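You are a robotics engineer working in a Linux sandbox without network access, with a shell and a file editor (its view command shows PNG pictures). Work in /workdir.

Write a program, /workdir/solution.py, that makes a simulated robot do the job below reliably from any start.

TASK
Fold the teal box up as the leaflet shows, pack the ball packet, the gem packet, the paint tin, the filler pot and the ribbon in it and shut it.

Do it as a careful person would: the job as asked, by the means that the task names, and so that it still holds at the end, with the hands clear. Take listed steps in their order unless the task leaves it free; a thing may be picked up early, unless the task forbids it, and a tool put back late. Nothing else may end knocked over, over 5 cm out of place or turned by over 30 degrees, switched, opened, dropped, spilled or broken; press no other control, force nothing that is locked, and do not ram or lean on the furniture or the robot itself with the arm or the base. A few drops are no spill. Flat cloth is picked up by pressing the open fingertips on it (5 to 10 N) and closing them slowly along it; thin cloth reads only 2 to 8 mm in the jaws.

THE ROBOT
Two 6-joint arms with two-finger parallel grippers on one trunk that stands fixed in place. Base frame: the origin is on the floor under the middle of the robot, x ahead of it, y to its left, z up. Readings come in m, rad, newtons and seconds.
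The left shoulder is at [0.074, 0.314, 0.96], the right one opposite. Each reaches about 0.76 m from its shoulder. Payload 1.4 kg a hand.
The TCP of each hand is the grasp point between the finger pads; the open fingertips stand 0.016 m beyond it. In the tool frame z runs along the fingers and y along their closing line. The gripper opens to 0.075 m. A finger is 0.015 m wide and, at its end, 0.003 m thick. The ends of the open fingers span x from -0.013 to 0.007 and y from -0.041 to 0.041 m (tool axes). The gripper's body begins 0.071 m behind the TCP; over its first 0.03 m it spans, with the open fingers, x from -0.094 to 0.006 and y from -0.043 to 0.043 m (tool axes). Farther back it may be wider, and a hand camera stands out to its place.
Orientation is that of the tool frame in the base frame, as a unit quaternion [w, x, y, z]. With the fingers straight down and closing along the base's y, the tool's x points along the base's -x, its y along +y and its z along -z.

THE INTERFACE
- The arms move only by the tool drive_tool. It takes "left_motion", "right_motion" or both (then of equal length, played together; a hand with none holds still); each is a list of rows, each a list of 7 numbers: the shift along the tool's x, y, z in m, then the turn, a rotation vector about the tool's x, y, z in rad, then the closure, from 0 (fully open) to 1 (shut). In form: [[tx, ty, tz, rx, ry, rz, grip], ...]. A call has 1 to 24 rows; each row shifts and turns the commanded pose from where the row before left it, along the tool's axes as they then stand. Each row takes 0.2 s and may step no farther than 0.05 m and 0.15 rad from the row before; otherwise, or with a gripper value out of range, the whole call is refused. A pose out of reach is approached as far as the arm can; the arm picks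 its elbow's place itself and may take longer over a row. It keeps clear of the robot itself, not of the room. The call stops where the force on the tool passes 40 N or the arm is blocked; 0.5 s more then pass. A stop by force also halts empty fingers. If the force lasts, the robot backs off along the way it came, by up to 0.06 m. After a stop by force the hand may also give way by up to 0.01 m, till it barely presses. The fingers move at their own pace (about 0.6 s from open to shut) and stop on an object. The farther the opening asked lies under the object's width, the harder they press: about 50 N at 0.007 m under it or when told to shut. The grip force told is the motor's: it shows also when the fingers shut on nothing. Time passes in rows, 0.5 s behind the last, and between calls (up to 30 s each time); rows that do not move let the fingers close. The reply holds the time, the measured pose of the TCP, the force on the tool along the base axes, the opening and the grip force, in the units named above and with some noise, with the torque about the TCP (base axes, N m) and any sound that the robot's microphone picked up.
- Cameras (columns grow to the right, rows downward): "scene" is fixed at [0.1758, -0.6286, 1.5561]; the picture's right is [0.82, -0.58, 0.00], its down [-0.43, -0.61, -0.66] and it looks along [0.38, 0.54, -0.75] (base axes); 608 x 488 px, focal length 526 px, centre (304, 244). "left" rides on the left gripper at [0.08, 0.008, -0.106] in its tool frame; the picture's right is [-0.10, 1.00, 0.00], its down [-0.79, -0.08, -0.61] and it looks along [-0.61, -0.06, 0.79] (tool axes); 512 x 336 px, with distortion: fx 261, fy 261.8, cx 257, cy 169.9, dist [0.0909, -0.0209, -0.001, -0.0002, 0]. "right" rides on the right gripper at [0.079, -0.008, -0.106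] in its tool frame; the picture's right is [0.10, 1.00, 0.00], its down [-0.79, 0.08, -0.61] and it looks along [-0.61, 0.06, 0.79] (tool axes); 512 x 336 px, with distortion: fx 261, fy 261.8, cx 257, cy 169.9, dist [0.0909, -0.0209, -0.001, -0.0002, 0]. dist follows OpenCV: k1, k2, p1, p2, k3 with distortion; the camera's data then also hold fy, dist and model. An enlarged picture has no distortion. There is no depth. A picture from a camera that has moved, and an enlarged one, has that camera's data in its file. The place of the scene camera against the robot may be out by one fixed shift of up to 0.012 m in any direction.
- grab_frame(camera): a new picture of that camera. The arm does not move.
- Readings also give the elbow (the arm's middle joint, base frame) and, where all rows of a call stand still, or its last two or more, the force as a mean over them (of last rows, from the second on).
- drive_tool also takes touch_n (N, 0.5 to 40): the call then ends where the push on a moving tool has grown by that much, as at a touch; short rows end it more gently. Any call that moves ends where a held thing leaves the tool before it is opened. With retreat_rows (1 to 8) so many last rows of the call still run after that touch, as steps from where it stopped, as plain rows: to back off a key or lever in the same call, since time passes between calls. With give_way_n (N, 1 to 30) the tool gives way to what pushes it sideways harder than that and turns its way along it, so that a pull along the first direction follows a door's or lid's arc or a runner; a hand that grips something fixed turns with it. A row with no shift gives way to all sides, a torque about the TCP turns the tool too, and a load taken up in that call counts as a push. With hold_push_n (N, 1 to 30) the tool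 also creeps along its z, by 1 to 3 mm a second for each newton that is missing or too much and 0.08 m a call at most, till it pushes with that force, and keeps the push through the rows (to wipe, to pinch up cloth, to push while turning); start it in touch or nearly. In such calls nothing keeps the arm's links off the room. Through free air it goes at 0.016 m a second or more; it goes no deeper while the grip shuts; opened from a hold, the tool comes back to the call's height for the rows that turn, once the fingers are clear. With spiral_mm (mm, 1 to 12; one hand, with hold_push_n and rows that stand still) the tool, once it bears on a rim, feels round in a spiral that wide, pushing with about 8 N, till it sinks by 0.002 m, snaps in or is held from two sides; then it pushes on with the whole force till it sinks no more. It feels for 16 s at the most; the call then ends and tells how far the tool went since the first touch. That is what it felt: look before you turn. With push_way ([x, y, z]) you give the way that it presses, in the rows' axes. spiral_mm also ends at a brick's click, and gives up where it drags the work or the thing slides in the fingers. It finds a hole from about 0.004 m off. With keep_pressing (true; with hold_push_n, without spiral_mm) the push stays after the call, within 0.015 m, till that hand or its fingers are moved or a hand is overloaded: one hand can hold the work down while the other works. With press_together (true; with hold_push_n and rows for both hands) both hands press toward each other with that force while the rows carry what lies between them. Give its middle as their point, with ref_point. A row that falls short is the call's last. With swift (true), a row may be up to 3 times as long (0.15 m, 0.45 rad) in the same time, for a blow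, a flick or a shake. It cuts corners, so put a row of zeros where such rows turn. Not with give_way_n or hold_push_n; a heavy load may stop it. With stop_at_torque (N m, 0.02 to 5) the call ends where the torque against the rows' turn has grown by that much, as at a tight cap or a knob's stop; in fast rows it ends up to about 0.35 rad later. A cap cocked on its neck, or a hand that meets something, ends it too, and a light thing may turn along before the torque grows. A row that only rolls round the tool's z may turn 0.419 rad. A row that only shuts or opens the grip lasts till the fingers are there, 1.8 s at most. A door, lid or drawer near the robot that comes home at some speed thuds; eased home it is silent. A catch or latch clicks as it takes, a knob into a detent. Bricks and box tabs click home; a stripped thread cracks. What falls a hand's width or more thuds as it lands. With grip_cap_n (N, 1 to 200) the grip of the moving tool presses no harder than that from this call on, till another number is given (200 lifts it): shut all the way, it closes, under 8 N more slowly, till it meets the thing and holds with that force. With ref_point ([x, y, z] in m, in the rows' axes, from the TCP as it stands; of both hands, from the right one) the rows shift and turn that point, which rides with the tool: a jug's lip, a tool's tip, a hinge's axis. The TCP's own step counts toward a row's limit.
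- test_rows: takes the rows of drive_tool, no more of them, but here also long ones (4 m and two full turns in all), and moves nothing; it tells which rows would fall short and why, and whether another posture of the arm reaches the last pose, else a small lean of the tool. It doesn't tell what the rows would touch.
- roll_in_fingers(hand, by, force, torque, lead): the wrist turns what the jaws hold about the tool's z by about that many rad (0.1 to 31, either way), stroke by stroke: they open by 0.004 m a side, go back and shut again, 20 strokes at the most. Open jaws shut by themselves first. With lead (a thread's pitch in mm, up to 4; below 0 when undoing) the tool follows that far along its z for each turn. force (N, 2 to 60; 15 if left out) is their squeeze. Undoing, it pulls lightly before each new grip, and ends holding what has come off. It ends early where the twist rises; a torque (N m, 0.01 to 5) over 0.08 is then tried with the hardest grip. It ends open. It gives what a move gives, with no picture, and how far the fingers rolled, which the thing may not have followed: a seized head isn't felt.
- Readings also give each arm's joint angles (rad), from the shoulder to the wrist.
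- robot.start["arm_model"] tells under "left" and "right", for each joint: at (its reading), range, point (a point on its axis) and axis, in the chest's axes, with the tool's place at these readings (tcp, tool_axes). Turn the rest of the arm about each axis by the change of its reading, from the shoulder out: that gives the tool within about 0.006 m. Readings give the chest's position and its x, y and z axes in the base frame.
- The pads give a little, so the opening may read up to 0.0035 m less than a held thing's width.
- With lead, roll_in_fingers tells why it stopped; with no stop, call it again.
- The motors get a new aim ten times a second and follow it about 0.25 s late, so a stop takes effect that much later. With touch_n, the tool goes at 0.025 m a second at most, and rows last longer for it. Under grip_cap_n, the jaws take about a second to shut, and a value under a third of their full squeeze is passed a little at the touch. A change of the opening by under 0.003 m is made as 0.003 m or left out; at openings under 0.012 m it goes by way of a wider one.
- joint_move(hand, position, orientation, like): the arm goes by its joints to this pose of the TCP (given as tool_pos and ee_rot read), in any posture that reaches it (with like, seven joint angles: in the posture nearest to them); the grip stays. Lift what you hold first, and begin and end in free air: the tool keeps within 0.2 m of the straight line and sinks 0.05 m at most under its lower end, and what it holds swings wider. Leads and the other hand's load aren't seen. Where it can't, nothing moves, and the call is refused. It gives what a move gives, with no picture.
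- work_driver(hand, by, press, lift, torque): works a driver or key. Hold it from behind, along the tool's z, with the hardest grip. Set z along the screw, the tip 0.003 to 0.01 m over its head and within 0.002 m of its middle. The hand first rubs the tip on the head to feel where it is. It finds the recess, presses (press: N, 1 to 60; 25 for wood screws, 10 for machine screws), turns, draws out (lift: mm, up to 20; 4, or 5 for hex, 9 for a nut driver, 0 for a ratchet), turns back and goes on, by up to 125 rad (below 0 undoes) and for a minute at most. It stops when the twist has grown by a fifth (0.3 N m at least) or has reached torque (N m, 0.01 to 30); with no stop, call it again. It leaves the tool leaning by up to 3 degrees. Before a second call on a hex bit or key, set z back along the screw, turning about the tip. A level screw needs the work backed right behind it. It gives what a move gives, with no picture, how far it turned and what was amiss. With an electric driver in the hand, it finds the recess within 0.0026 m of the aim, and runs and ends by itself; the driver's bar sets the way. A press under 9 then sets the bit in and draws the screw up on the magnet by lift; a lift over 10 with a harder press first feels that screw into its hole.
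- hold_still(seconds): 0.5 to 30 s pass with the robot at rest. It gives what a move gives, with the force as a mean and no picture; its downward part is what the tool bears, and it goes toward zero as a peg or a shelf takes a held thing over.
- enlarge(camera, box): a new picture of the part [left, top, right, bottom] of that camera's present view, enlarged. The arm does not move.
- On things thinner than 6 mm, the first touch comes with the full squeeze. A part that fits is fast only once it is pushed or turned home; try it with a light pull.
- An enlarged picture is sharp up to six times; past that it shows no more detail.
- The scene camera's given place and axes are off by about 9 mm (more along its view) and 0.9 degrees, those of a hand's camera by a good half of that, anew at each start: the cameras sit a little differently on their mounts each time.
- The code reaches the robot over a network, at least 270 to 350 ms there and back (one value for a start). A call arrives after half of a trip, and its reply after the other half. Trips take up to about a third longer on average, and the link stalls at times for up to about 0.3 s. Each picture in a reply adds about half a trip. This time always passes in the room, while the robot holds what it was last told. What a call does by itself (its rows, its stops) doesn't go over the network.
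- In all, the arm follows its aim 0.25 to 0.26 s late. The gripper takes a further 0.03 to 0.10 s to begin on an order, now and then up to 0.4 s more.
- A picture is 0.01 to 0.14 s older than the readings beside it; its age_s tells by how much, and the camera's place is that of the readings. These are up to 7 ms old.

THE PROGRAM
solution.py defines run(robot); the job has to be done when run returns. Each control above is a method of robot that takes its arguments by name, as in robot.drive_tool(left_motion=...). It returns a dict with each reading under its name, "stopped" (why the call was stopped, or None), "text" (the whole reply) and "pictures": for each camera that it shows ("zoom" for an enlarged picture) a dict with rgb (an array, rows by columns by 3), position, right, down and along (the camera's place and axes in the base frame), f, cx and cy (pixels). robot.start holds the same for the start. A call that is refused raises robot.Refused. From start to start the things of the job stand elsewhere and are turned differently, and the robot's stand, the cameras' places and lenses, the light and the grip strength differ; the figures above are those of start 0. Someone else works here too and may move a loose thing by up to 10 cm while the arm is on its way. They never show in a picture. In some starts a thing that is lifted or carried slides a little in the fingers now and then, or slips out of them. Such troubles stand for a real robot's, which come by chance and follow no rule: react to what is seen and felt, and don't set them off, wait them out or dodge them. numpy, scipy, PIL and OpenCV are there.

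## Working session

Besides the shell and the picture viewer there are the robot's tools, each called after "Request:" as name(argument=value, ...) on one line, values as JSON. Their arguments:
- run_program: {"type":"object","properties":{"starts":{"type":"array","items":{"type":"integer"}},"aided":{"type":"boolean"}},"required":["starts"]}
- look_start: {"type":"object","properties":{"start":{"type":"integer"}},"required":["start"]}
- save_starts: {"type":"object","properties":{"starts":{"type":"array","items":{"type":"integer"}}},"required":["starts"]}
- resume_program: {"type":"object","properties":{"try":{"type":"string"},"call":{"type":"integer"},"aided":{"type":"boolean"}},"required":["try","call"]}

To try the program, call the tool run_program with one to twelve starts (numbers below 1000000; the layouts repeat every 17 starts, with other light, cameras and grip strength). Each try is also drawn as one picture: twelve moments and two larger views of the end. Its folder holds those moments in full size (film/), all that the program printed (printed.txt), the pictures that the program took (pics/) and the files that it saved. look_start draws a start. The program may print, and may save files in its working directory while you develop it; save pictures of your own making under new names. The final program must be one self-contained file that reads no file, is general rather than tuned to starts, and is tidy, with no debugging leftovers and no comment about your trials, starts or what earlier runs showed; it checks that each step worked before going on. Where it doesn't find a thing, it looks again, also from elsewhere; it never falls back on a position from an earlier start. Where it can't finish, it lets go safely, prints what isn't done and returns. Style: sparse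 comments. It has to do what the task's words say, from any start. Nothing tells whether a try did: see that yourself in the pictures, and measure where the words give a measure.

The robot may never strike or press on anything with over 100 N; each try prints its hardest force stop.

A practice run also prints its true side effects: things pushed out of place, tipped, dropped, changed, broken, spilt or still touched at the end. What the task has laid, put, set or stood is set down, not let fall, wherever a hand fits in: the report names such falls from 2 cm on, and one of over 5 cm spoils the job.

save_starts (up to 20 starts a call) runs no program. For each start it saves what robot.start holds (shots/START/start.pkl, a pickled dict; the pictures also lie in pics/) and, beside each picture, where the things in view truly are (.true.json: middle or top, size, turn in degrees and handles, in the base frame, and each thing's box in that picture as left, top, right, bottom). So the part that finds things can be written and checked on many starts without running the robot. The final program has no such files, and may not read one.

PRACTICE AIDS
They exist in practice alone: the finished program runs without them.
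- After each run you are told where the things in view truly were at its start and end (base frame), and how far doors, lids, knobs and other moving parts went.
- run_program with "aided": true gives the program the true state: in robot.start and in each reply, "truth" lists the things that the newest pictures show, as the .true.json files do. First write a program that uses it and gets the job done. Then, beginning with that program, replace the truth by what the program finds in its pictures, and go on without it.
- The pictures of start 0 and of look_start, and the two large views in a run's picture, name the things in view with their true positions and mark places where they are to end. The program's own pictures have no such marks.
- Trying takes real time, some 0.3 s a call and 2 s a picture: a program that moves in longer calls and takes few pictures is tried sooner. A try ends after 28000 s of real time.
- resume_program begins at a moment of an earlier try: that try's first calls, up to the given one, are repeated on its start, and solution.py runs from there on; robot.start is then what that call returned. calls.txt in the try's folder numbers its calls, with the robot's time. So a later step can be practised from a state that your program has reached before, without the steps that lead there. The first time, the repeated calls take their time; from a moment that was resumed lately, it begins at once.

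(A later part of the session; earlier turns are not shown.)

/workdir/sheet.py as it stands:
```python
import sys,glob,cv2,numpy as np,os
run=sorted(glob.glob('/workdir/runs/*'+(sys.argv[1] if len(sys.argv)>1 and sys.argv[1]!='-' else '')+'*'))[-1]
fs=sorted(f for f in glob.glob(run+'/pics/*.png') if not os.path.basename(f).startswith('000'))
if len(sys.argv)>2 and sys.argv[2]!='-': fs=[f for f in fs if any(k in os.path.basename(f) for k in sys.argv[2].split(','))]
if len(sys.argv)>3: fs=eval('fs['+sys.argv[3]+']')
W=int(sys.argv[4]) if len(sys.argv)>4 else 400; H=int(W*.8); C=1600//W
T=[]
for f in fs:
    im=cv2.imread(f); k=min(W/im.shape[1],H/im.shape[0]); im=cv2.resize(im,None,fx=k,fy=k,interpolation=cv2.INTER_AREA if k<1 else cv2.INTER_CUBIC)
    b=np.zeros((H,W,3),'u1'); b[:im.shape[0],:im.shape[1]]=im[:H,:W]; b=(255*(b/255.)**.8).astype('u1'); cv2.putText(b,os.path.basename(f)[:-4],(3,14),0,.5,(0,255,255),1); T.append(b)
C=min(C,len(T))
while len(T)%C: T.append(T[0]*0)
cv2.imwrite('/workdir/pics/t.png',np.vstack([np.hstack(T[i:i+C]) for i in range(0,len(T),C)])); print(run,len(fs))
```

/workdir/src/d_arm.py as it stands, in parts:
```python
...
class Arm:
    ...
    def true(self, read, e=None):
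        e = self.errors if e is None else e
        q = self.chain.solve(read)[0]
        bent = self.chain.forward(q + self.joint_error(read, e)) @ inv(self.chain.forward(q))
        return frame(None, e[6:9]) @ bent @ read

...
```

View /workdir/pics/t.png

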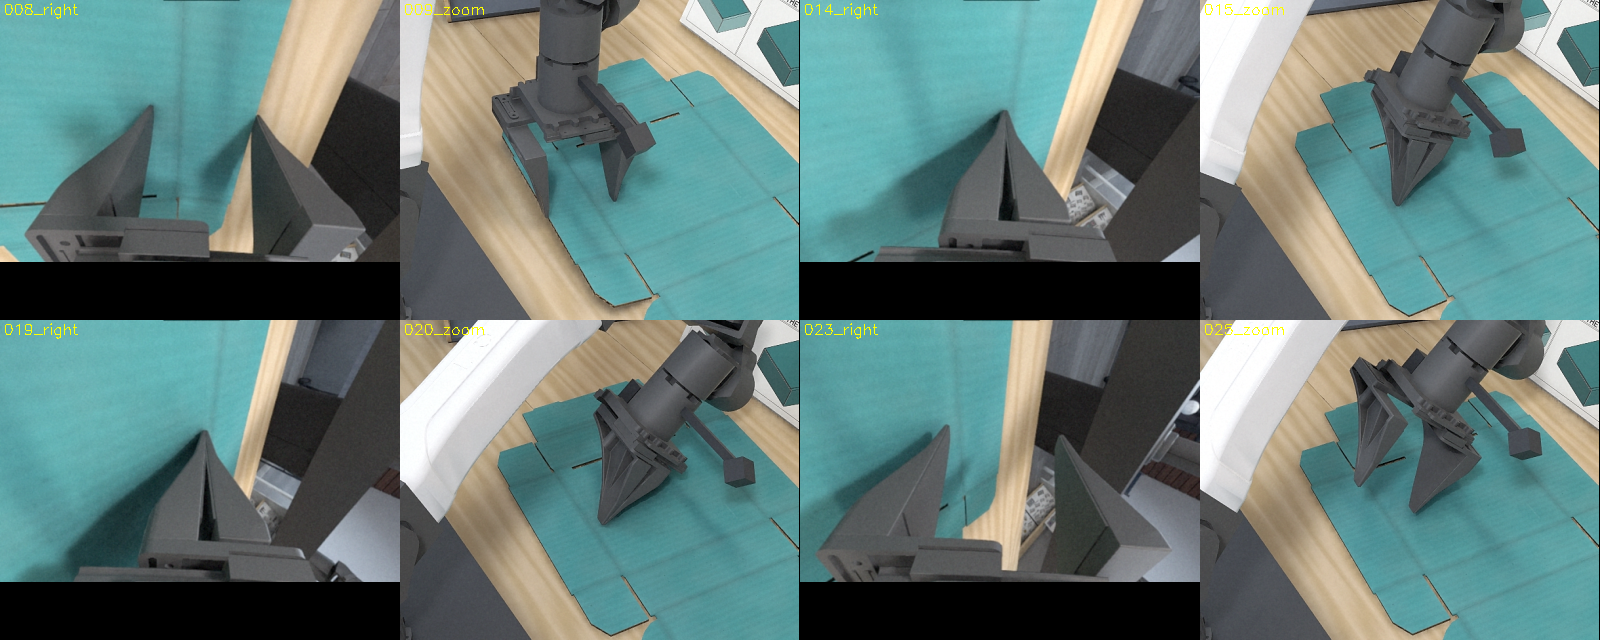

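```bash
cd /workdir; ls; cat b.sh o.sh; wc -l src/*.py *.py
```

```text
__pycache__
b.sh
cal0.py
cal1.py
cal2.py
dev_cal.py
dev_motion.py
dev_start.py
exp.py
fit0.py
mkstart.py
o.sh
ortho.py
outline.py
pics
rect2.py
rectleaf.py
runs
sheet.py
shots
solution.py
src
start0
#!/bin/bash
cd /workdir; cat src/*.py "$@" > solution.py; python3 -m py_compile solution.py
#!/bin/bash
cd /workdir; python3 sheet.py "$@"; cat $(ls -d runs/* | tail -1)/out.txt
  126 src/a_kin.py
   94 src/b_box.py
   48 src/c_see.py
   52 src/d_arm.py
   29 cal0.py
   22 cal1.py
   26 cal2.py
    1 dev_cal.py
   61 dev_motion.py
    3 dev_start.py
   21 exp.py
   32 fit0.py
    5 mkstart.py
   13 ortho.py
   55 outline.py
   18 rect2.py
   17 rectleaf.py
   13 sheet.py
  406 solution.py
 1042 total
```

```bash
cd /workdir; cat src/*.py; cat dev_motion.py exp.py dev_cal.py
```

```text
import cv2
import numpy as np
from scipy.optimize import least_squares
from scipy.spatial.transform import Rotation

X, Y, Z = np.eye(3)
RAD = np.pi / 180


def unit(v):
    v = np.asarray(v, float)
    return v / np.linalg.norm(v)


def rot(v):
    return cv2.Rodrigues(np.asarray(v, float))[0]


def rotvec(R):
    return Rotation.from_matrix(R).as_rotvec()


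def frame(R=None, p=(0, 0, 0)):
    T = np.eye(4)
    if R is not None:
        T[:3, :3] = R
    T[:3, 3] = p
    return T


def inv(T):
    return frame(T[:3, :3].T, -T[:3, :3].T @ T[:3, 3])


def apply(T, p):
    return np.asarray(p, float) @ T[:3, :3].T + T[:3, 3]


def about(point, v):
    R = rot(v)
    return frame(R, point - R @ point)


def blend(A, B, s):
    R = A[:3, :3] @ rot(s * rotvec(A[:3, :3].T @ B[:3, :3]))
    return frame(R, (1 - s) * A[:3, 3] + s * B[:3, 3])


def gap(A, B):
    return np.linalg.norm(A[:3, 3] - B[:3, 3]), np.linalg.norm(rotvec(A[:3, :3].T @ B[:3, :3]))


def aim(z, x):
    """Tool axes with the fingers along z and the camera side as near x as may be."""
    z = unit(z)
    x = unit(x - z * (z @ x))
    return np.column_stack([x, np.cross(z, x), z])


def heading(a):
    return np.array([np.cos(a), np.sin(a), 0.0])


def read_pose(reply, hand):
    w, x, y, z = reply[hand + "_ee_rot"]
    return frame(Rotation.from_quat([x, y, z, w]).as_matrix(), reply[hand + "_tool_pos"])


class Chain:
    """The six joints of one arm."""

    USED = [0, 1, 3, 4, 5, 6]

    def __init__(self, start, hand):
        model = start["arm_model"][hand]
        chest = np.array(start["chest position"])
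        self.at = np.array(model["at"])[self.USED]
        self.range = np.array(model["range"])[self.USED]
        self.point = np.array(model["point"])[self.USED] + chest
        self.axis = np.array([unit(a) for a in np.array(model["axis"])[self.USED]])
        axes = np.array(model["tool_axes"])
        self.tool = frame(aim(axes[2], axes[0]), np.array(model["tcp"]) + chest)
        p, a = self.point, self.axis
        wrist = p[5] + a[5] * ((p[4] - p[5]) @ a[5])
        self.wrist = apply(inv(self.tool), wrist)
        self.offset = np.linalg.norm((p[1] - p[0])[:2])
        self.links = [np.linalg.norm(v) for v in (p[2] - p[1], p[3] - p[2], wrist - p[3])]
        radial = np.cross(a[1], Z)
        self.sign = np.array([a[0, 2], 1, 1, 1, -a[4] @ np.cross(a[1], unit(p[3] - wrist)),
                              a[5] @ self.tool[:3, 2]]).round()
        self.zero = np.zeros(6)
        self.zero = self.at - self.solve(self.tool)[0]

    def frames(self, q):
        T, out = np.eye(4), []
        for point, axis, turn in zip(self.point, self.axis, q - self.at):
            T = T @ about(point, axis * turn)
            out.append(T)
        return out

    def forward(self, q):
        return self.frames(q)[-1] @ self.tool

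    def solve(self, T):
        """Joint angles, the margin to the nearest limit (rad) and the arm's corner points."""
        wrist = apply(T, self.wrist)
        d = wrist - self.point[0]
        swing = np.arctan2(d[1], d[0])
        radial = heading(swing)
        normal = np.cross(Z, radial)
        z = T[:3, 2]
        u = unit(z - normal * (z @ normal))
        l1, l2, l3 = self.links
        shoulder = np.r_[self.point[0, :2], self.point[1, 2]] + self.offset * radial
        knuckle = wrist - l3 * u
        r, h = (knuckle - shoulder) @ radial, (knuckle - shoulder)[2]
        c = (r * r + h * h - l1 * l1 - l2 * l2) / (2 * l1 * l2)
        bend = np.arccos(np.clip(c, -1, 1))
        rise = np.arctan2(h, r) + np.arctan2(l2 * np.sin(bend), l1 + l2 * np.cos(bend))
        pitch = rise - bend + np.pi / 2 - np.arctan2(u @ radial, -u[2])
        back = np.cross(normal, u)
        roll = np.arctan2(np.cross(back, T[:3, 0]) @ z, back @ T[:3, 0])
        q = self.zero + self.sign * [swing, -rise, bend, pitch, -np.arcsin(z @ normal), roll]
        margin = min((q - self.range[:, 0]).min(), (self.range[:, 1] - q).min(), 2 * (0.93 - c))
        elbow = shoulder + l1 * (np.cos(rise) * radial + np.sin(rise) * Z)
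        return q, margin, np.array([shoulder, elbow, knuckle, wrist])


TABLE = 0.740
CARD = 0.0028


def mirrored(points):
    return [(-x, y) for x, y in points[::-1]]


def build_panels():
    """name: (parent, hinge point, hinge axis, outline) in the flat blank; x to the far side, y to the front."""
    def whole(half):
        return half + mirrored(half)

    ear = [(85.6, 83.5), (133, 83.5), (133, 122.5), (123.2, 142.3), (85.6, 142.3)]
    wing = [(76.5, -295), (122.7, -276.2), (122.7, -193.5), (114, -176.3), (104.3, -162), (95.4, -152.1),
            (86, -146.3), (76.5, -145)]
    table = {
        "base": (None, (0, 0), X, whole([(81.5, -86.5), (81.5, 86.5)])),
        "front": ("base", (0, 86.5), X, whole([(83, 86.5), (83, 139.7)])),
        "top": ("front", (0, 139.7), X, whole([(78.8, 139.7), (78.5, 146.5)])),
        "inner": ("top", (0, 146.5), X, whole([(78.5, 146.5), (75.5, 196.5), (63, 196.5), (60, 199.5),
                                               (30, 199.5), (27, 196.5)])),
        "back": ("base", (0, -86.5), -X, whole([(81.7, -139.7), (81.7, -86.5)])),
        "lid": ("back", (0, -139.7), -X, whole([(78.2, -302.4), (78.2, -139.7)])),
        "flap": ("lid", (0, -302.4), -X, whole([(60.7, -345.3), (72.5, -302.4)])),
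    }
    for side, s in (("far", 1), ("near", -1)):
        flip = (lambda p: p) if s > 0 else mirrored
        table[side] = ("base", (81.5 * s, 0), -s * Y, flip([(81.5, -83.5), (134.8, -83.5), (134.8, 83.5), (81.5, 83.5)]))
        table[side + " front ear"] = (side, (0, 83.5), X, flip(ear))
        table[side + " back ear"] = (side, (0, -83.5), -X, flip([(x, -y) for x, y in ear[::-1]]))
        table[side + " wing"] = ("lid", (76.5 * s, 0), -s * Y, flip(wing))
    return {name: (parent, np.r_[hinge, 0] / 1000, axis, np.array(outline) / 1000)
            for name, (parent, hinge, axis, outline) in table.items()}


PANELS = build_panels()
NAMES = list(PANELS)
SLOTS = [np.array([(x0, 78.1), (x0, 83.1), (x0 + 37, 83.1), (x0 + 37, 78.1)]) / 1000 for x0 in (-63.5, 26.5)]


def inside(outline, p):
    a, b = outline, np.roll(outline, -1, 0)
    x, y = p[:, :1], p[:, 1:2]
    crossing = (a[:, 1] > y) != (b[:, 1] > y)
    at = a[:, 0] + (y - a[:, 1]) * (b[:, 0] - a[:, 0]) / (b[:, 1] - a[:, 1] + 1e-12)
    return (crossing & (x < at)).sum(1) % 2 == 1


def rim_samples(step=0.004):
    """Points along the cut edges and creases: panel, place, direction, and the panel across a crease or -1."""
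    rows = []
    for i, name in enumerate(NAMES):
        parent, _, _, outline = PANELS[name]
        kin = [n for n in NAMES if n == parent or PANELS[n][0] == name]
        for loop in [outline] + (SLOTS if name == "base" else []):
            for a, b in zip(loop, np.roll(loop, -1, 0)):
                length = np.linalg.norm(b - a)
                n = int(length / step)
                d = (b - a) / length
                for p in a + np.outer((np.arange(n) + 0.5) / max(n, 1), b - a):
                    beyond = (p + 0.001 * np.array([d[1], -d[0]]))[None]
                    across = [NAMES.index(k) for k in kin if inside(PANELS[k][3], beyond)[0]]
                    rows.append((i, *p, *d, across[0] if across else -1))
    rows = np.array(rows)
    zero = np.zeros(len(rows))
    return rows[:, 0].astype(int), np.c_[rows[:, 1:3], zero], np.c_[rows[:, 3:5], zero], rows[:, 5].astype(int)


RIM_PANEL, RIM_AT, RIM_WAY, RIM_ACROSS = rim_samples()


class Box:
    """Where the base lies and how far each crease is folded (rad)."""

    def __init__(self, x, y, yaw, fold=None):
        self.x, self.y, self.yaw = x, y, yaw
        self.fold = dict.fromkeys(NAMES[1:], 0.0) | (fold or {})

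    @property
    def pose(self):
        return frame(rot(Z * self.yaw), [self.x, self.y, TABLE + CARD / 2])

    def folded(self, fold):
        return Box(self.x, self.y, self.yaw, self.fold | fold)

    def frames(self, pose=None):
        out = {"base": self.pose if pose is None else pose}
        for name in NAMES[1:]:
            parent, hinge, axis, _ = PANELS[name]
            out[name] = out[parent] @ about(hinge, axis * self.fold[name])
        return out


class View:
    """A picture with its lens; pose is where the camera was read to be."""

    def __init__(self, picture):
        self.rgb = picture["rgb"]
        R = np.column_stack([picture["right"], picture["down"], picture["along"]])
        u, _, vt = np.linalg.svd(R)
        self.pose = frame(u @ vt, picture["position"])
        self.f = np.array([picture["f"], picture.get("fy", picture["f"])])
        self.centre = np.array([picture["cx"], picture["cy"]]) - 0.5
        self.dist = np.array(picture.get("dist", np.zeros(5)), float)
        self.size = np.array(self.rgb.shape[1::-1])
        self.soft = cv2.GaussianBlur(self.rgb.astype(np.float32), (0, 0), 0.7)

    def project(self, c):
        n = c[..., :2] / np.maximum(c[..., 2:], 1e-3)
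        x, y = n[..., 0], n[..., 1]
        k1, k2, p1, p2, _ = self.dist
        r2 = np.minimum(x * x + y * y, 2.5)
        gain = 1 + k1 * r2 + k2 * r2 * r2
        out = np.stack([x * gain + 2 * p1 * x * y + p2 * (r2 + 2 * x * x),
                        y * gain + p1 * (r2 + 2 * y * y) + 2 * p2 * x * y], -1)
        return out * self.f + self.centre

    def rays(self, pixels):
        K = np.array([[self.f[0], 0, self.centre[0]], [0, self.f[1], self.centre[1]], [0, 0, 1]])
        n = cv2.undistortPoints(np.asarray(pixels, float).reshape(-1, 1, 2), K, self.dist)[:, 0]
        return np.c_[n, np.ones(len(n))]

    def on_plane(self, pixels, height, pose):
        d = self.rays(pixels) @ pose[:3, :3].T
        return pose[:3, 3] + d * ((height - pose[2, 3]) / np.minimum(d[:, 2], -1e-3))[:, None]

    def holds(self, uv, margin=3):
        return ((uv > margin) & (uv < self.size - 1 - margin)).all(-1)

    def sample(self, uv, image=None):
        uv = uv.astype(np.float32)
        return cv2.remap(self.soft if image is None else image, uv[..., 0], uv[..., 1], cv2.INTER_LINEAR,
                         borderMode=cv2.BORDER_REPLICATE)


def tealness(rgb):
    """About 0.3 or more on the card, near 0 on grey, below 0 on wood."""
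    r, g, b = np.moveaxis(np.asarray(rgb, np.float32), -1, 0)
    return (np.minimum(g, b + 0.25 * g) - r) / (g + 12)


HANDS = ("left", "right")
OPENING = 0.075
TIP = 0.016


class Arm:
    """Maps between the pose that the motors read and the pose that the hand truly has."""

    # joint offsets, base shift, camera shift and turn, give of shoulder and wrist under weight
    PRIOR = np.r_[np.zeros(15), 0.11 * RAD, 1.0 * RAD]
    SPREAD = np.r_[0.02, 0.04, 0.04, 0.08, 0.04, 0.03, [0.015] * 3, [0.004] * 3, [0.007] * 3, 0.04 * RAD, 0.4 * RAD]

    def __init__(self, start, hand):
        self.hand = hand
        self.chain = Chain(start, hand)
        self.base = self.chain.point[0]
        self.mount = inv(read_pose(start, hand)) @ View(start["pictures"][hand]).pose
        self.errors = self.PRIOR.copy()
        self.errors[[1, 3]] = -0.02, 0.01

    def joint_error(self, T, e):
        shoulder, elbow, knuckle, wrist = self.chain.solve(T)[2]
        radial = unit((wrist - self.base) * [1, 1, 0])
        masses = np.array([1.4, 1.0, 0.47, 0.4, 0.7]) * 9.81
        reach = np.array([(shoulder + elbow) / 2, (elbow + knuckle) / 2, (knuckle + wrist) / 2, wrist,
                          apply(T, [-0.04, 0, -0.09])]) @ radial
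        dq = e[:6].copy()
        dq[1] += e[15] * masses @ (reach - shoulder @ radial)
        dq[3] += e[16] * masses[2:] @ (reach[2:] - knuckle @ radial)
        return dq

    def true(self, read, e=None):
        e = self.errors if e is None else e
        q = self.chain.solve(read)[0]
        bent = self.chain.forward(q + self.joint_error(read, e)) @ inv(self.chain.forward(q))
        return frame(None, e[6:9]) @ bent @ read

    def to_read(self, T):
        read = T
        for _ in range(3):
            read = read @ inv(self.true(read)) @ T
            read[:3, :3] = aim(read[:3, 2], read[:3, 0])
        return read

    def camera(self, view, e=None):
        e = self.errors if e is None else e
        return self.true(view.pose @ inv(self.mount), e) @ self.mount @ frame(rot(e[12:15]), e[9:12])

    def radial(self, p):
        return unit((p - self.base) * [1, 1, 0])
import pickle, time
np.set_printoptions(suppress=True,linewidth=200,precision=1)
TN={'right side':'near','left side':'far','right front ear':'near front ear','left front ear':'far front ear','right back ear':'near back ear','left back ear':'far back ear','front wall':'front','wall top':'top','inner wall':'inner','back wall':'back','lid':'lid','lid flap':'flap','right lid wing':'near wing','left lid wing':'far wing'}
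def tipT(R,p,off=(0,0,TIP)): return frame(R,p-R@np.array(off))
class Rig:
    def __init__(s, robot, n=7):
        s.robot=robot; s.r=robot.start
        s.arm={h:Arm(START,h) for h in HANDS}
        for h in HANDS: s.arm[h].errors=np.array(CAL[f'start{n}',h])
        s.cmd={h:read_pose(s.r,h) for h in HANDS}
        s.grip={h:float(np.clip(1-s.r[h+'_gripper_width']/.075,0,1).round(1)) for h in HANDS}
        s.log=[]; s.T={}; s.upd(s.r); s.n=0; s.lb=0
    def upd(s,r):
        for t in r.get('truth',[]): s.T[t['name']]=t
        s.seen={TN[t['name'][9:]]:t['now'] for t in r.get('truth',[]) if t['name'][9:] in TN}
    def box(s):
        b=s.T['teal box']; return Box(*b['centre'][:2],(b['yaw']-180)*RAD,{v:s.T['teal box '+k]['now']*RAD for k,v in TN.items() if 'teal box '+k in s.T})
    def pose(s,h): return s.arm[h].true(read_pose(s.r,h))
    def tip(s,h): return apply(s.pose(h),[0,0,TIP])
    def say(s,tag,h,B):
        b=s.T['teal box']
        print(tag,'#%d'%s.n,'tip',apply(inv(B),s.tip(h))*1e3,'F',s.r[h+'_ft_force'],*(['box',b['centre'],b['yaw'],b['tilt']] if s.lb!=(b['centre'],b['yaw'],b['tilt']) else []),{k:int(v) for k,v in s.seen.items() if abs(v)>.9}); s.lb=(b['centre'],b['yaw'],b['tilt'])
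    def move(s,h,Ts,grip=None,v=.15,w=.7,**kw):
        if grip is not None: s.grip[h]=grip
        if isinstance(Ts,np.ndarray): Ts=[Ts]
        P=[];A=s.arm[h].true(s.cmd[h])
        for B in Ts:
            d,a=gap(A,B); n=max(1,int(np.ceil(max(d/(v*.2),a/(w*.2)))))
            P+=[s.arm[h].to_read(blend(A,B,(i+1)/n)) for i in range(n)]; A=B
        m=min(s.arm[h].chain.solve(T)[1] for T in P)
        if m<.02: print('margin',h,round(m,2))
        for i in range(0,len(P),24):
            rows=[]
            for B in P[i:i+24]:
                D=inv(s.cmd[h])@B; rows.append([*map(float,D[:3,3]),*map(float,rotvec(D[:3,:3])),s.grip[h]]); s.cmd[h]=B
            s.r=s.robot.drive_tool(**{h+'_motion':rows},**kw); s.upd(s.r); s.n+=1
            odd=[l for l in s.r['text'].split('\n') if not l.startswith(('left_','right_','t:','chest','left joints','right joints'))]
            if odd: print('  !',' | '.join(odd)[:260])
            if s.r['stopped'] or 'out of reach' in s.r['text']:
                s.cmd[h]=read_pose(s.r,h); break
        return s.r
    def here(s,h): return s.arm[h].true(s.cmd[h])
    def snap(s,cam,tag='',box=None):
        r=s.robot.enlarge(camera=cam,box=box) if box else s.robot.grab_frame(camera=cam)
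        s.upd(r); s.n+=1
        s.log.append(dict(tag=tag,cam=cam,r=r,last={k:v for k,v in s.r.items() if k!='pictures'},cmd=dict(s.cmd)))
        return r
    def zoom(s,p,half=.16,tag=''):
        v=View(START['pictures']['scene']); c=apply(inv(v.pose),p); u,w=v.project(c); k=v.f[0]/c[2]*half
        return s.snap('scene',tag,[int(max(0,u-k*1.25)),int(max(0,w-k)),int(min(608,u+k*1.25)),int(min(488,w+k))])
    def save(s):
        pickle.dump(dict(start=s.robot.start,log=s.log),open('log.pkl','wb'))

import sys,atexit
def quiet(f):
    def run(robot):
        import io,contextlib,traceback
        with open('out.txt','w') as o, contextlib.redirect_stdout(o):
            try: f(robot)
            except Exception: traceback.print_exc(file=o)
    return run
@quiet
def run(robot):
    g=Rig(robot); B=g.box().pose; Rb=B[:3,:3]; P=lambda *p: apply(B,np.array(p)/1e3); h='right'
    def hand(rho,w,xa,z,s=-1):
        R=Rb@rot(Y*(-s)*rho*RAD)@aim(-Z,-Y)
        side=np.sign(R[:,1]@Rb[:,0])*-s
        return tipT(R,P(xa,-10,z),(0,side*w/2e3,TIP))
    def say(t):
        g.say(t,h,B); T=inv(B)@g.pose(h); w=g.r[h+'_gripper_width']
        print('     tips',apply(T,[0,w/2,TIP])*1e3,apply(T,[0,-w/2,TIP])*1e3,'w',w*1e3,g.r[h+'_gripper_force'])
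    g.move(h,[hand(-1.3,75,-65,60),hand(-1.3,75,-65,10),],grip=0); say('above')
    g.move(h,hand(-1.3,75,-65,-13),v=.03); say('z')
    g.move(h,hand(-1.3,70,-67.5,-13),grip=1,v=.03,grip_cap_n=5); say('shut')
    for rho in(-1,3,8,15,22,30,38,45):
        w=g.r[h+'_gripper_width']*1e3; xa=apply(inv(B)@g.pose(h),[0,-w/2e3,TIP])[0]*1e3 if rho<0 else xa
        g.move(h,hand(rho,w,xa,-13),w=.2); say('rho%d'%rho)
        if rho in(8,30,45): g.snap(h); g.zoom(P(-60,0,30))
    g.move(h,hand(rho,75,xa,-10),grip=0); say('open')
    g.move(h,hand(rho,75,xa,20),grip=0); say('up')
    g.snap(h); g.zoom(P(-60,0,30))
    g.r=robot.hold_still(seconds=10); g.upd(g.r); say('later')
CAL={('start7', 'right'): [0.00823, -0.03564, 0.0125, -0.00299, 0.04083, 0.01319, -0.00027, 0.00501, -0.00345, -0.00184, 0.00039, 0.00258, 0.00446, -0.00222, 1e-05, 0.00186, 0.01748], ('start7', 'left'): [0.00663, -0.00649, -0.00336, 0.0257, 0.0374, 0.0199, 0.00559, 0.00326, 0.00181, -0.00556, 0.0018, -0.00285, -0.00517, -0.00258, -0.00121, 0.00154, 0.02252], ('start5', 'right'): [0.00076, -0.0442, 0.02874, -0.1021, 0.01175, -0.00742, -0.02008, 0.00441, -0.00142, -0.00096, -1e-05, -0.0031, -0.00383, -0.00019, -0.00016, 0.00189, 0.01556], ('start5', 'left'): [0.00914, -0.03524, -0.00649, -0.01234, 0.0055, 0.02614, -0.00493, 0.00364, -0.00774, -0.00095, -0.00062, -0.00011, 0.00124, -0.00532, -0.00543, 0.00185, 0.01668]}
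```

View /workdir/start0/pics/000_scene.png

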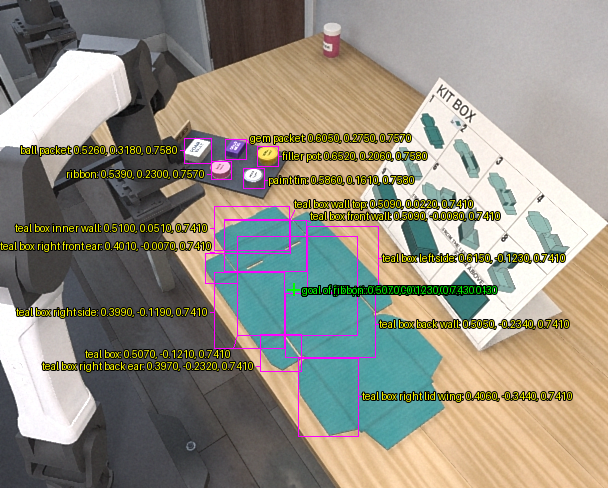

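```bash
cd /workdir; ls pics runs runs/010_start7 runs/010_start7/*; cat sheet.py; cat fit0.py cal2.py; python3 -c "
import json
d=json.load(open('shots/7/pics/000_scene.true.json')) if __import__('os').path.exists('shots/7/pics/000_scene.true.json') else None
print(json.dumps(d)[:5000])"; ls shots/7 shots/7/pics
```

```text
runs/010_start7/calls.txt
runs/010_start7/film.png
runs/010_start7/out.txt
runs/010_start7/printed.txt
runs/010_start7/solution.py

pics:
all_a.png
all_b.png
blank.npy
blank.png
leaf.png
t.png

runs:
002_start0
003_start0
004_start5
004_start7
005_start9
006_start7
007_start7
008_start7
009_start7
010_start7

runs/010_start7:
calls.txt
film
film.png
out.txt
pics
printed.txt
solution.py

runs/010_start7/film:
00_0s.png
01_11s.png
02_11s.png
03_17s.png
04_17s.png
05_23s.png
06_23s.png
07_28s.png
08_28s.png
09_40s.png
10_40s.png
11_40s.png

runs/010_start7/pics:
000_left.json
000_left.png
000_right.json
000_right.png
000_scene.json
000_scene.png
008_right.json
008_right.png
009_zoom.json
009_zoom.png
014_right.json
014_right.png
015_zoom.json
015_zoom.png
019_right.json
019_right.png
020_zoom.json
020_zoom.png
023_right.json
023_right.png
025_zoom.json
025_zoom.png
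import sys,glob,cv2,numpy as np,os
run=sorted(glob.glob('/workdir/runs/*'+(sys.argv[1] if len(sys.argv)>1 and sys.argv[1]!='-' else '')+'*'))[-1]
fs=sorted(f for f in glob.glob(run+'/pics/*.png') if not os.path.basename(f).startswith('000'))
if len(sys.argv)>2 and sys.argv[2]!='-': fs=[f for f in fs if any(k in os.path.basename(f) for k in sys.argv[2].split(','))]
if len(sys.argv)>3: fs=eval('fs['+sys.argv[3]+']')
W=int(sys.argv[4]) if len(sys.argv)>4 else 400; H=int(W*.8); C=1600//W
T=[]
for f in fs:
    im=cv2.imread(f); k=min(W/im.shape[1],H/im.shape[0]); im=cv2.resize(im,None,fx=k,fy=k,interpolation=cv2.INTER_AREA if k<1 else cv2.INTER_CUBIC)
    b=np.zeros((H,W,3),'u1'); b[:im.shape[0],:im.shape[1]]=im[:H,:W]; b=(255*(b/255.)**.8).astype('u1'); cv2.putText(b,os.path.basename(f)[:-4],(3,14),0,.5,(0,255,255),1); T.append(b)
C=min(C,len(T))
while len(T)%C: T.append(T[0]*0)
cv2.imwrite('/workdir/pics/t.png',np.vstack([np.hstack(T[i:i+C]) for i in range(0,len(T),C)])); print(run,len(fs))
import pickle,sys
exec(open('src/a_kin.py').read()+open('src/b_box.py').read()+open('src/c_see.py').read())
def fitflat(v,box,C,show=None):
    m=RIM_ACROSS<0; P=apply(box.pose,RIM_AT[m]+[0,0,CARD/2]); D=RIM_WAY[m]@box.pose[:3,:3].T; O=np.cross(D,Z)
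    for R in (30,30,20,14,8,5,3,3):
        Ci=inv(C); c=apply(Ci,P); uv=v.project(c); t=v.project(apply(Ci,P+D*.001))-uv; t/=np.linalg.norm(t,axis=1)[:,None]+1e-9
        n=np.c_[-t[:,1],t[:,0]]; n*=np.sign(((v.project(apply(Ci,P+O*.001))-uv)*n).sum(1))[:,None]
        s=np.arange(-R-3,R+3.1,.5); pts=uv[:,None]+n[:,None]*s[:,None]; col=v.sample(pts)
        a=col[...,1]-col[...,0]; te=tealness(col)
        g=a[:,4:-8]-a[:,8:-4]
        ok=(te[:,2:-10]>.2)&(te[:,10:-2]<-.05)&v.holds(pts[:,6:-6])
        ok[:,1:-1]&=(g[:,1:-1]>=g[:,:-2])&(g[:,1:-1]>=g[:,2:])
        ss=s[6:-6]; sc=np.where(ok,np.abs(ss),1e3); k=sc.argmin(1); good=(sc.min(1)<1e3)&(c[:,2]>.03)
        i=np.arange(len(k)); kk=np.clip(k,1,len(ss)-2); den=g[i,kk-1]-2*g[i,kk]+g[i,kk+1]; off=ss[k]+.25*np.clip((g[i,kk-1]-g[i,kk+1])/np.minimum(den,-1e-3),-1,1)
        tgt=(uv+n*off[:,None])[good]; ng=n[good]; Pg=P[good]
        f=least_squares(lambda x:np.r_[((v.project(apply(inv(C@frame(rot(x[3:]),x[:3])),Pg))-tgt)*ng).sum(1),x[:3]*30,x[3:]*10],np.zeros(6),loss='cauchy',f_scale=max(.5,R/6),x_scale=[.01]*3+[.05]*3)
        C=C@frame(rot(f.x[3:]),f.x[:3])
    r=f.fun[:-6]; cov=np.linalg.inv(f.jac.T@f.jac)
    return C,(np.abs(r)<1).sum(),np.median(np.abs(r)),np.median(r),np.sqrt(np.diag(cov))
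if __name__=='__main__':
  for run in sys.argv[1:]:
    D=pickle.load(open(f'runs/{run}/log.pkl','rb'));L=D['log']
    b=[t for t in D['start']['truth'] if t['name']=='teal box'][0]
    box=Box(*b['centre'][:2],(b['yaw']-180)*RAD); out=[]
    for l in L[:36]:
        h=l['cam']; v=View(l['r']['pictures'][h]); C,n,e,bias,sd=fitflat(v,box,v.pose)
        T=read_pose(l['last'],h); M=inv(T)@v.pose; Tt=C@inv(M)
        q=np.array(l['last'][h+'_joint angles'])[Chain.USED]; ch=Chain(D['start'],h)
        dq=ch.solve(Tt)[0]-q
        print(h,n,'%.2f %.2f'%(e,bias),np.round(sd[:3].max()*1e3,1),'dp',np.round((Tt-T)[:3,3]*1e3,1),'dr',np.round(rotvec(T[:3,:3].T@Tt[:3,:3])/RAD,1),'dq',np.round(dq/RAD,1))
        out.append(dict(h=h,C=C,M=M,T=T,q=q,n=n,e=e,sd=sd))
    pickle.dump(out,open(f'runs/{run}/fit.pkl','wb'))
import pickle,sys,glob
for f in sorted(glob.glob('src/*.py')): exec(open(f).read())
np.set_printoptions(suppress=True,linewidth=200,precision=2)
out={}
for run in ['004_start7','004_start5']:
  D=pickle.load(open(f'runs/{run}/log.pkl','rb')); O=pickle.load(open(f'runs/{run}/fit.pkl','rb'))
  for x,l in zip(O,D['log']): x['v']=View(l['r']['pictures'][l['cam']]); x['w']=l['last'][l['cam']+'_gripper_width']
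  for h in('right','left'):
    A=Arm(D['start'],h); o=[x for x in O if x['h']==h and x['e']<.3 and x['n']>80]
    tip=apply(inv(A.mount),[0,0,.016])
    def res(p):
        r=[]
        for x in o:
            C=A.camera(x['v'],p); w=x['sd'][:3].max()*1e3+.5
            r+=list((apply(C,tip)-apply(x['C'],tip))*1e3/w)+list(rotvec(C[:3,:3].T@x['C'][:3,:3])*200/w)
        return np.r_[r,(p-A.PRIOR)/A.SPREAD*.6]
    f=least_squares(res,A.errors,loss='soft_l1',x_scale=A.SPREAD); r=f.fun[:-17].reshape(-1,6)*np.array([x['sd'][:3].max()*1e3+.5 for x in o])[:,None]
    print(run,h,np.sqrt((r**2).mean(0)),f.x[:6]/RAD,f.x[6:12]*1e3,f.x[12:]/RAD); out[run[4:],h]=f.x.round(5).tolist()
    A.errors=f.x; M=A.mount@frame(rot(f.x[12:15]),f.x[9:12])
    x=o[0]; im=np.median([np.asarray(y['v'].rgb) for y in o if y['w']>.07],0).astype('u1')
    big=cv2.resize(im[110:190,160:370],None,fx=6,fy=6,interpolation=cv2.INTER_CUBIC)
    for P in [(xx,yy,.016) for xx in(-.003,.003) for yy in(-.0405,-.0375,.0375,.0405)]:
        u=x['v'].project(apply(inv(M),P)); cv2.circle(big,tuple(((u-[160,110]+.5)*6).astype(int)),3,(255,0,0),-1)
    out.setdefault('im',[]).append(big[30:330])
cv2.imwrite('pics/t.png',np.vstack(out.pop('im'))[:,:,::-1])
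open('dev_cal.py','w').write('CAL='+repr(out)+'\n')
{"time_s": 0.0, "things": [{"name": "teal box", "centre": [0.4, -0.177, 0.741], "size": [0.163, 0.173, 0.003], "yaw": 173.0, "tilt": 0, "foot_top_z": [0.74, 0.743], "box": [245, 250, 363, 332]}, {"name": "ball packet", "centre": [0.422, 0.274, 0.758], "size": [0.058, 0.04, 0.021], "yaw": 70.0, "tilt": 0, "foot_top_z": [0.748, 0.769], "box": [199, 170, 218, 188]}, {"name": "teal box inside", "top": [0.4, -0.179, 0.743], "size": [0.136, 0.136], "yaw": 173.0}, {"name": "gem packet", "centre": [0.511, 0.283, 0.757], "size": [0.046, 0.034, 0.018], "yaw": 70.0, "tilt": 0, "foot_top_z": [0.748, 0.766], "box": [231, 160, 246, 175]}, {"name": "paint tin", "centre": [0.561, 0.179, 0.758], "size": [0.045, 0.045, 0.021], "yaw": 70.0, "tilt": 0, "foot_top_z": [0.748, 0.769], "box": [266, 170, 285, 186]}, {"name": "filler pot", "centre": [0.589, 0.254, 0.758], "size": [0.048, 0.048, 0.021], "yaw": 70.0, "tilt": 0, "foot_top_z": [0.748, 0.769], "box": [260, 156, 279, 171]}, {"name": "ribbon", "centre": [0.483, 0.208, 0.757], "size": [0.044, 0.044, 0.018], "yaw": 70.0, "tilt": 0, "foot_top_z": [0.748, 0.766], "box": [233, 175, 252, 190]}, {"name": "teal box right front ear", "centre": [0.306, -0.053, 0.741], "handles": [[0.313, -0.031, 0.741]], "moves": "turns", "axis": [0.99, -0.12, 0.0], "pivot": [0.302, -0.082, 0.741], "now": -0.0, "shut_open": [90.0, 0.0], "box": [214, 258, 244, 282]}, {"name": "teal box right side", "centre": [0.292, -0.165, 0.741], "moves": "turns", "axis": [0.12, 0.99, 0.0], "pivot": [0.319, -0.168, 0.741], "now": -0.0, "shut_open": [90.0, 0.0], "box": [220, 274, 282, 342]}, {"name": "teal box front wall", "centre": [0.413, -0.065, 0.741], "moves": "turns", "axis": [0.99, -0.12, 0.0], "pivot": [0.41, -0.091, 0.741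], "now": -0.0, "shut_open": [90.0, 0.0], "box": [234, 236, 318, 274]}, {"name": "teal box wall top", "centre": [0.417, -0.035, 0.741], "moves": "turns", "axis": [0.99, -0.12, 0.0], "pivot": [0.416, -0.039, 0.741], "now": -0.0, "shut_open": [90.0, 0.0], "box": [235, 235, 305, 258]}, {"name": "teal box inner wall", "centre": [0.42, -0.006, 0.741], "handles": [[0.422, 0.012, 0.741]], "moves": "turns", "axis": [0.99, -0.12, 0.0], "pivot": [0.417, -0.032, 0.741], "now": -0.0, "shut_open": [90.0, 0.0], "box": [228, 223, 303, 256]}, {"name": "supplies board", "centre": [0.486, 0.25, 0.758], "size": [0.16, 0.27, 0.036], "yaw": 70.0, "tilt": 0, "foot_top_z": [0.74, 0.776], "box": [179, 159, 295, 204]}, {"name": "teal box right back ear", "centre": [0.279, -0.276, 0.741], "handles": [[0.281, -0.299, 0.741]], "moves": "turns", "axis": [-0.99, 0.12, 0.0], "pivot": [0.282, -0.247, 0.741], "now": 0.0, "shut_open": [90.0, 0.0], "box": [255, 331, 296, 364]}, {"name": "teal box back wall", "centre": [0.386, -0.29, 0.741], "moves": "turns", "axis": [-0.99, 0.12, 0.0], "pivot": [0.39, -0.263, 0.741], "now": -0.0, "shut_open": [90.0, 0.0], "box": [283, 301, 380, 354]}, {"name": "teal box left front ear", "centre": [0.52, -0.078, 0.741], "handles": [[0.512, -0.054, 0.741]], "moves": "turns", "axis": [0.99, -0.12, 0.0], "pivot": [0.518, -0.107, 0.741], "now": -0.0, "shut_open": [90.0, 0.0], "box": [307, 230, 339, 250]}]}
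shots/7:
pics
start.pkl

shots/7/pics:
000_left.json
000_left.png
000_left.true.json
000_right.json
000_right.png
000_right.true.json
000_scene.json
000_scene.png
000_scene.true.json
```

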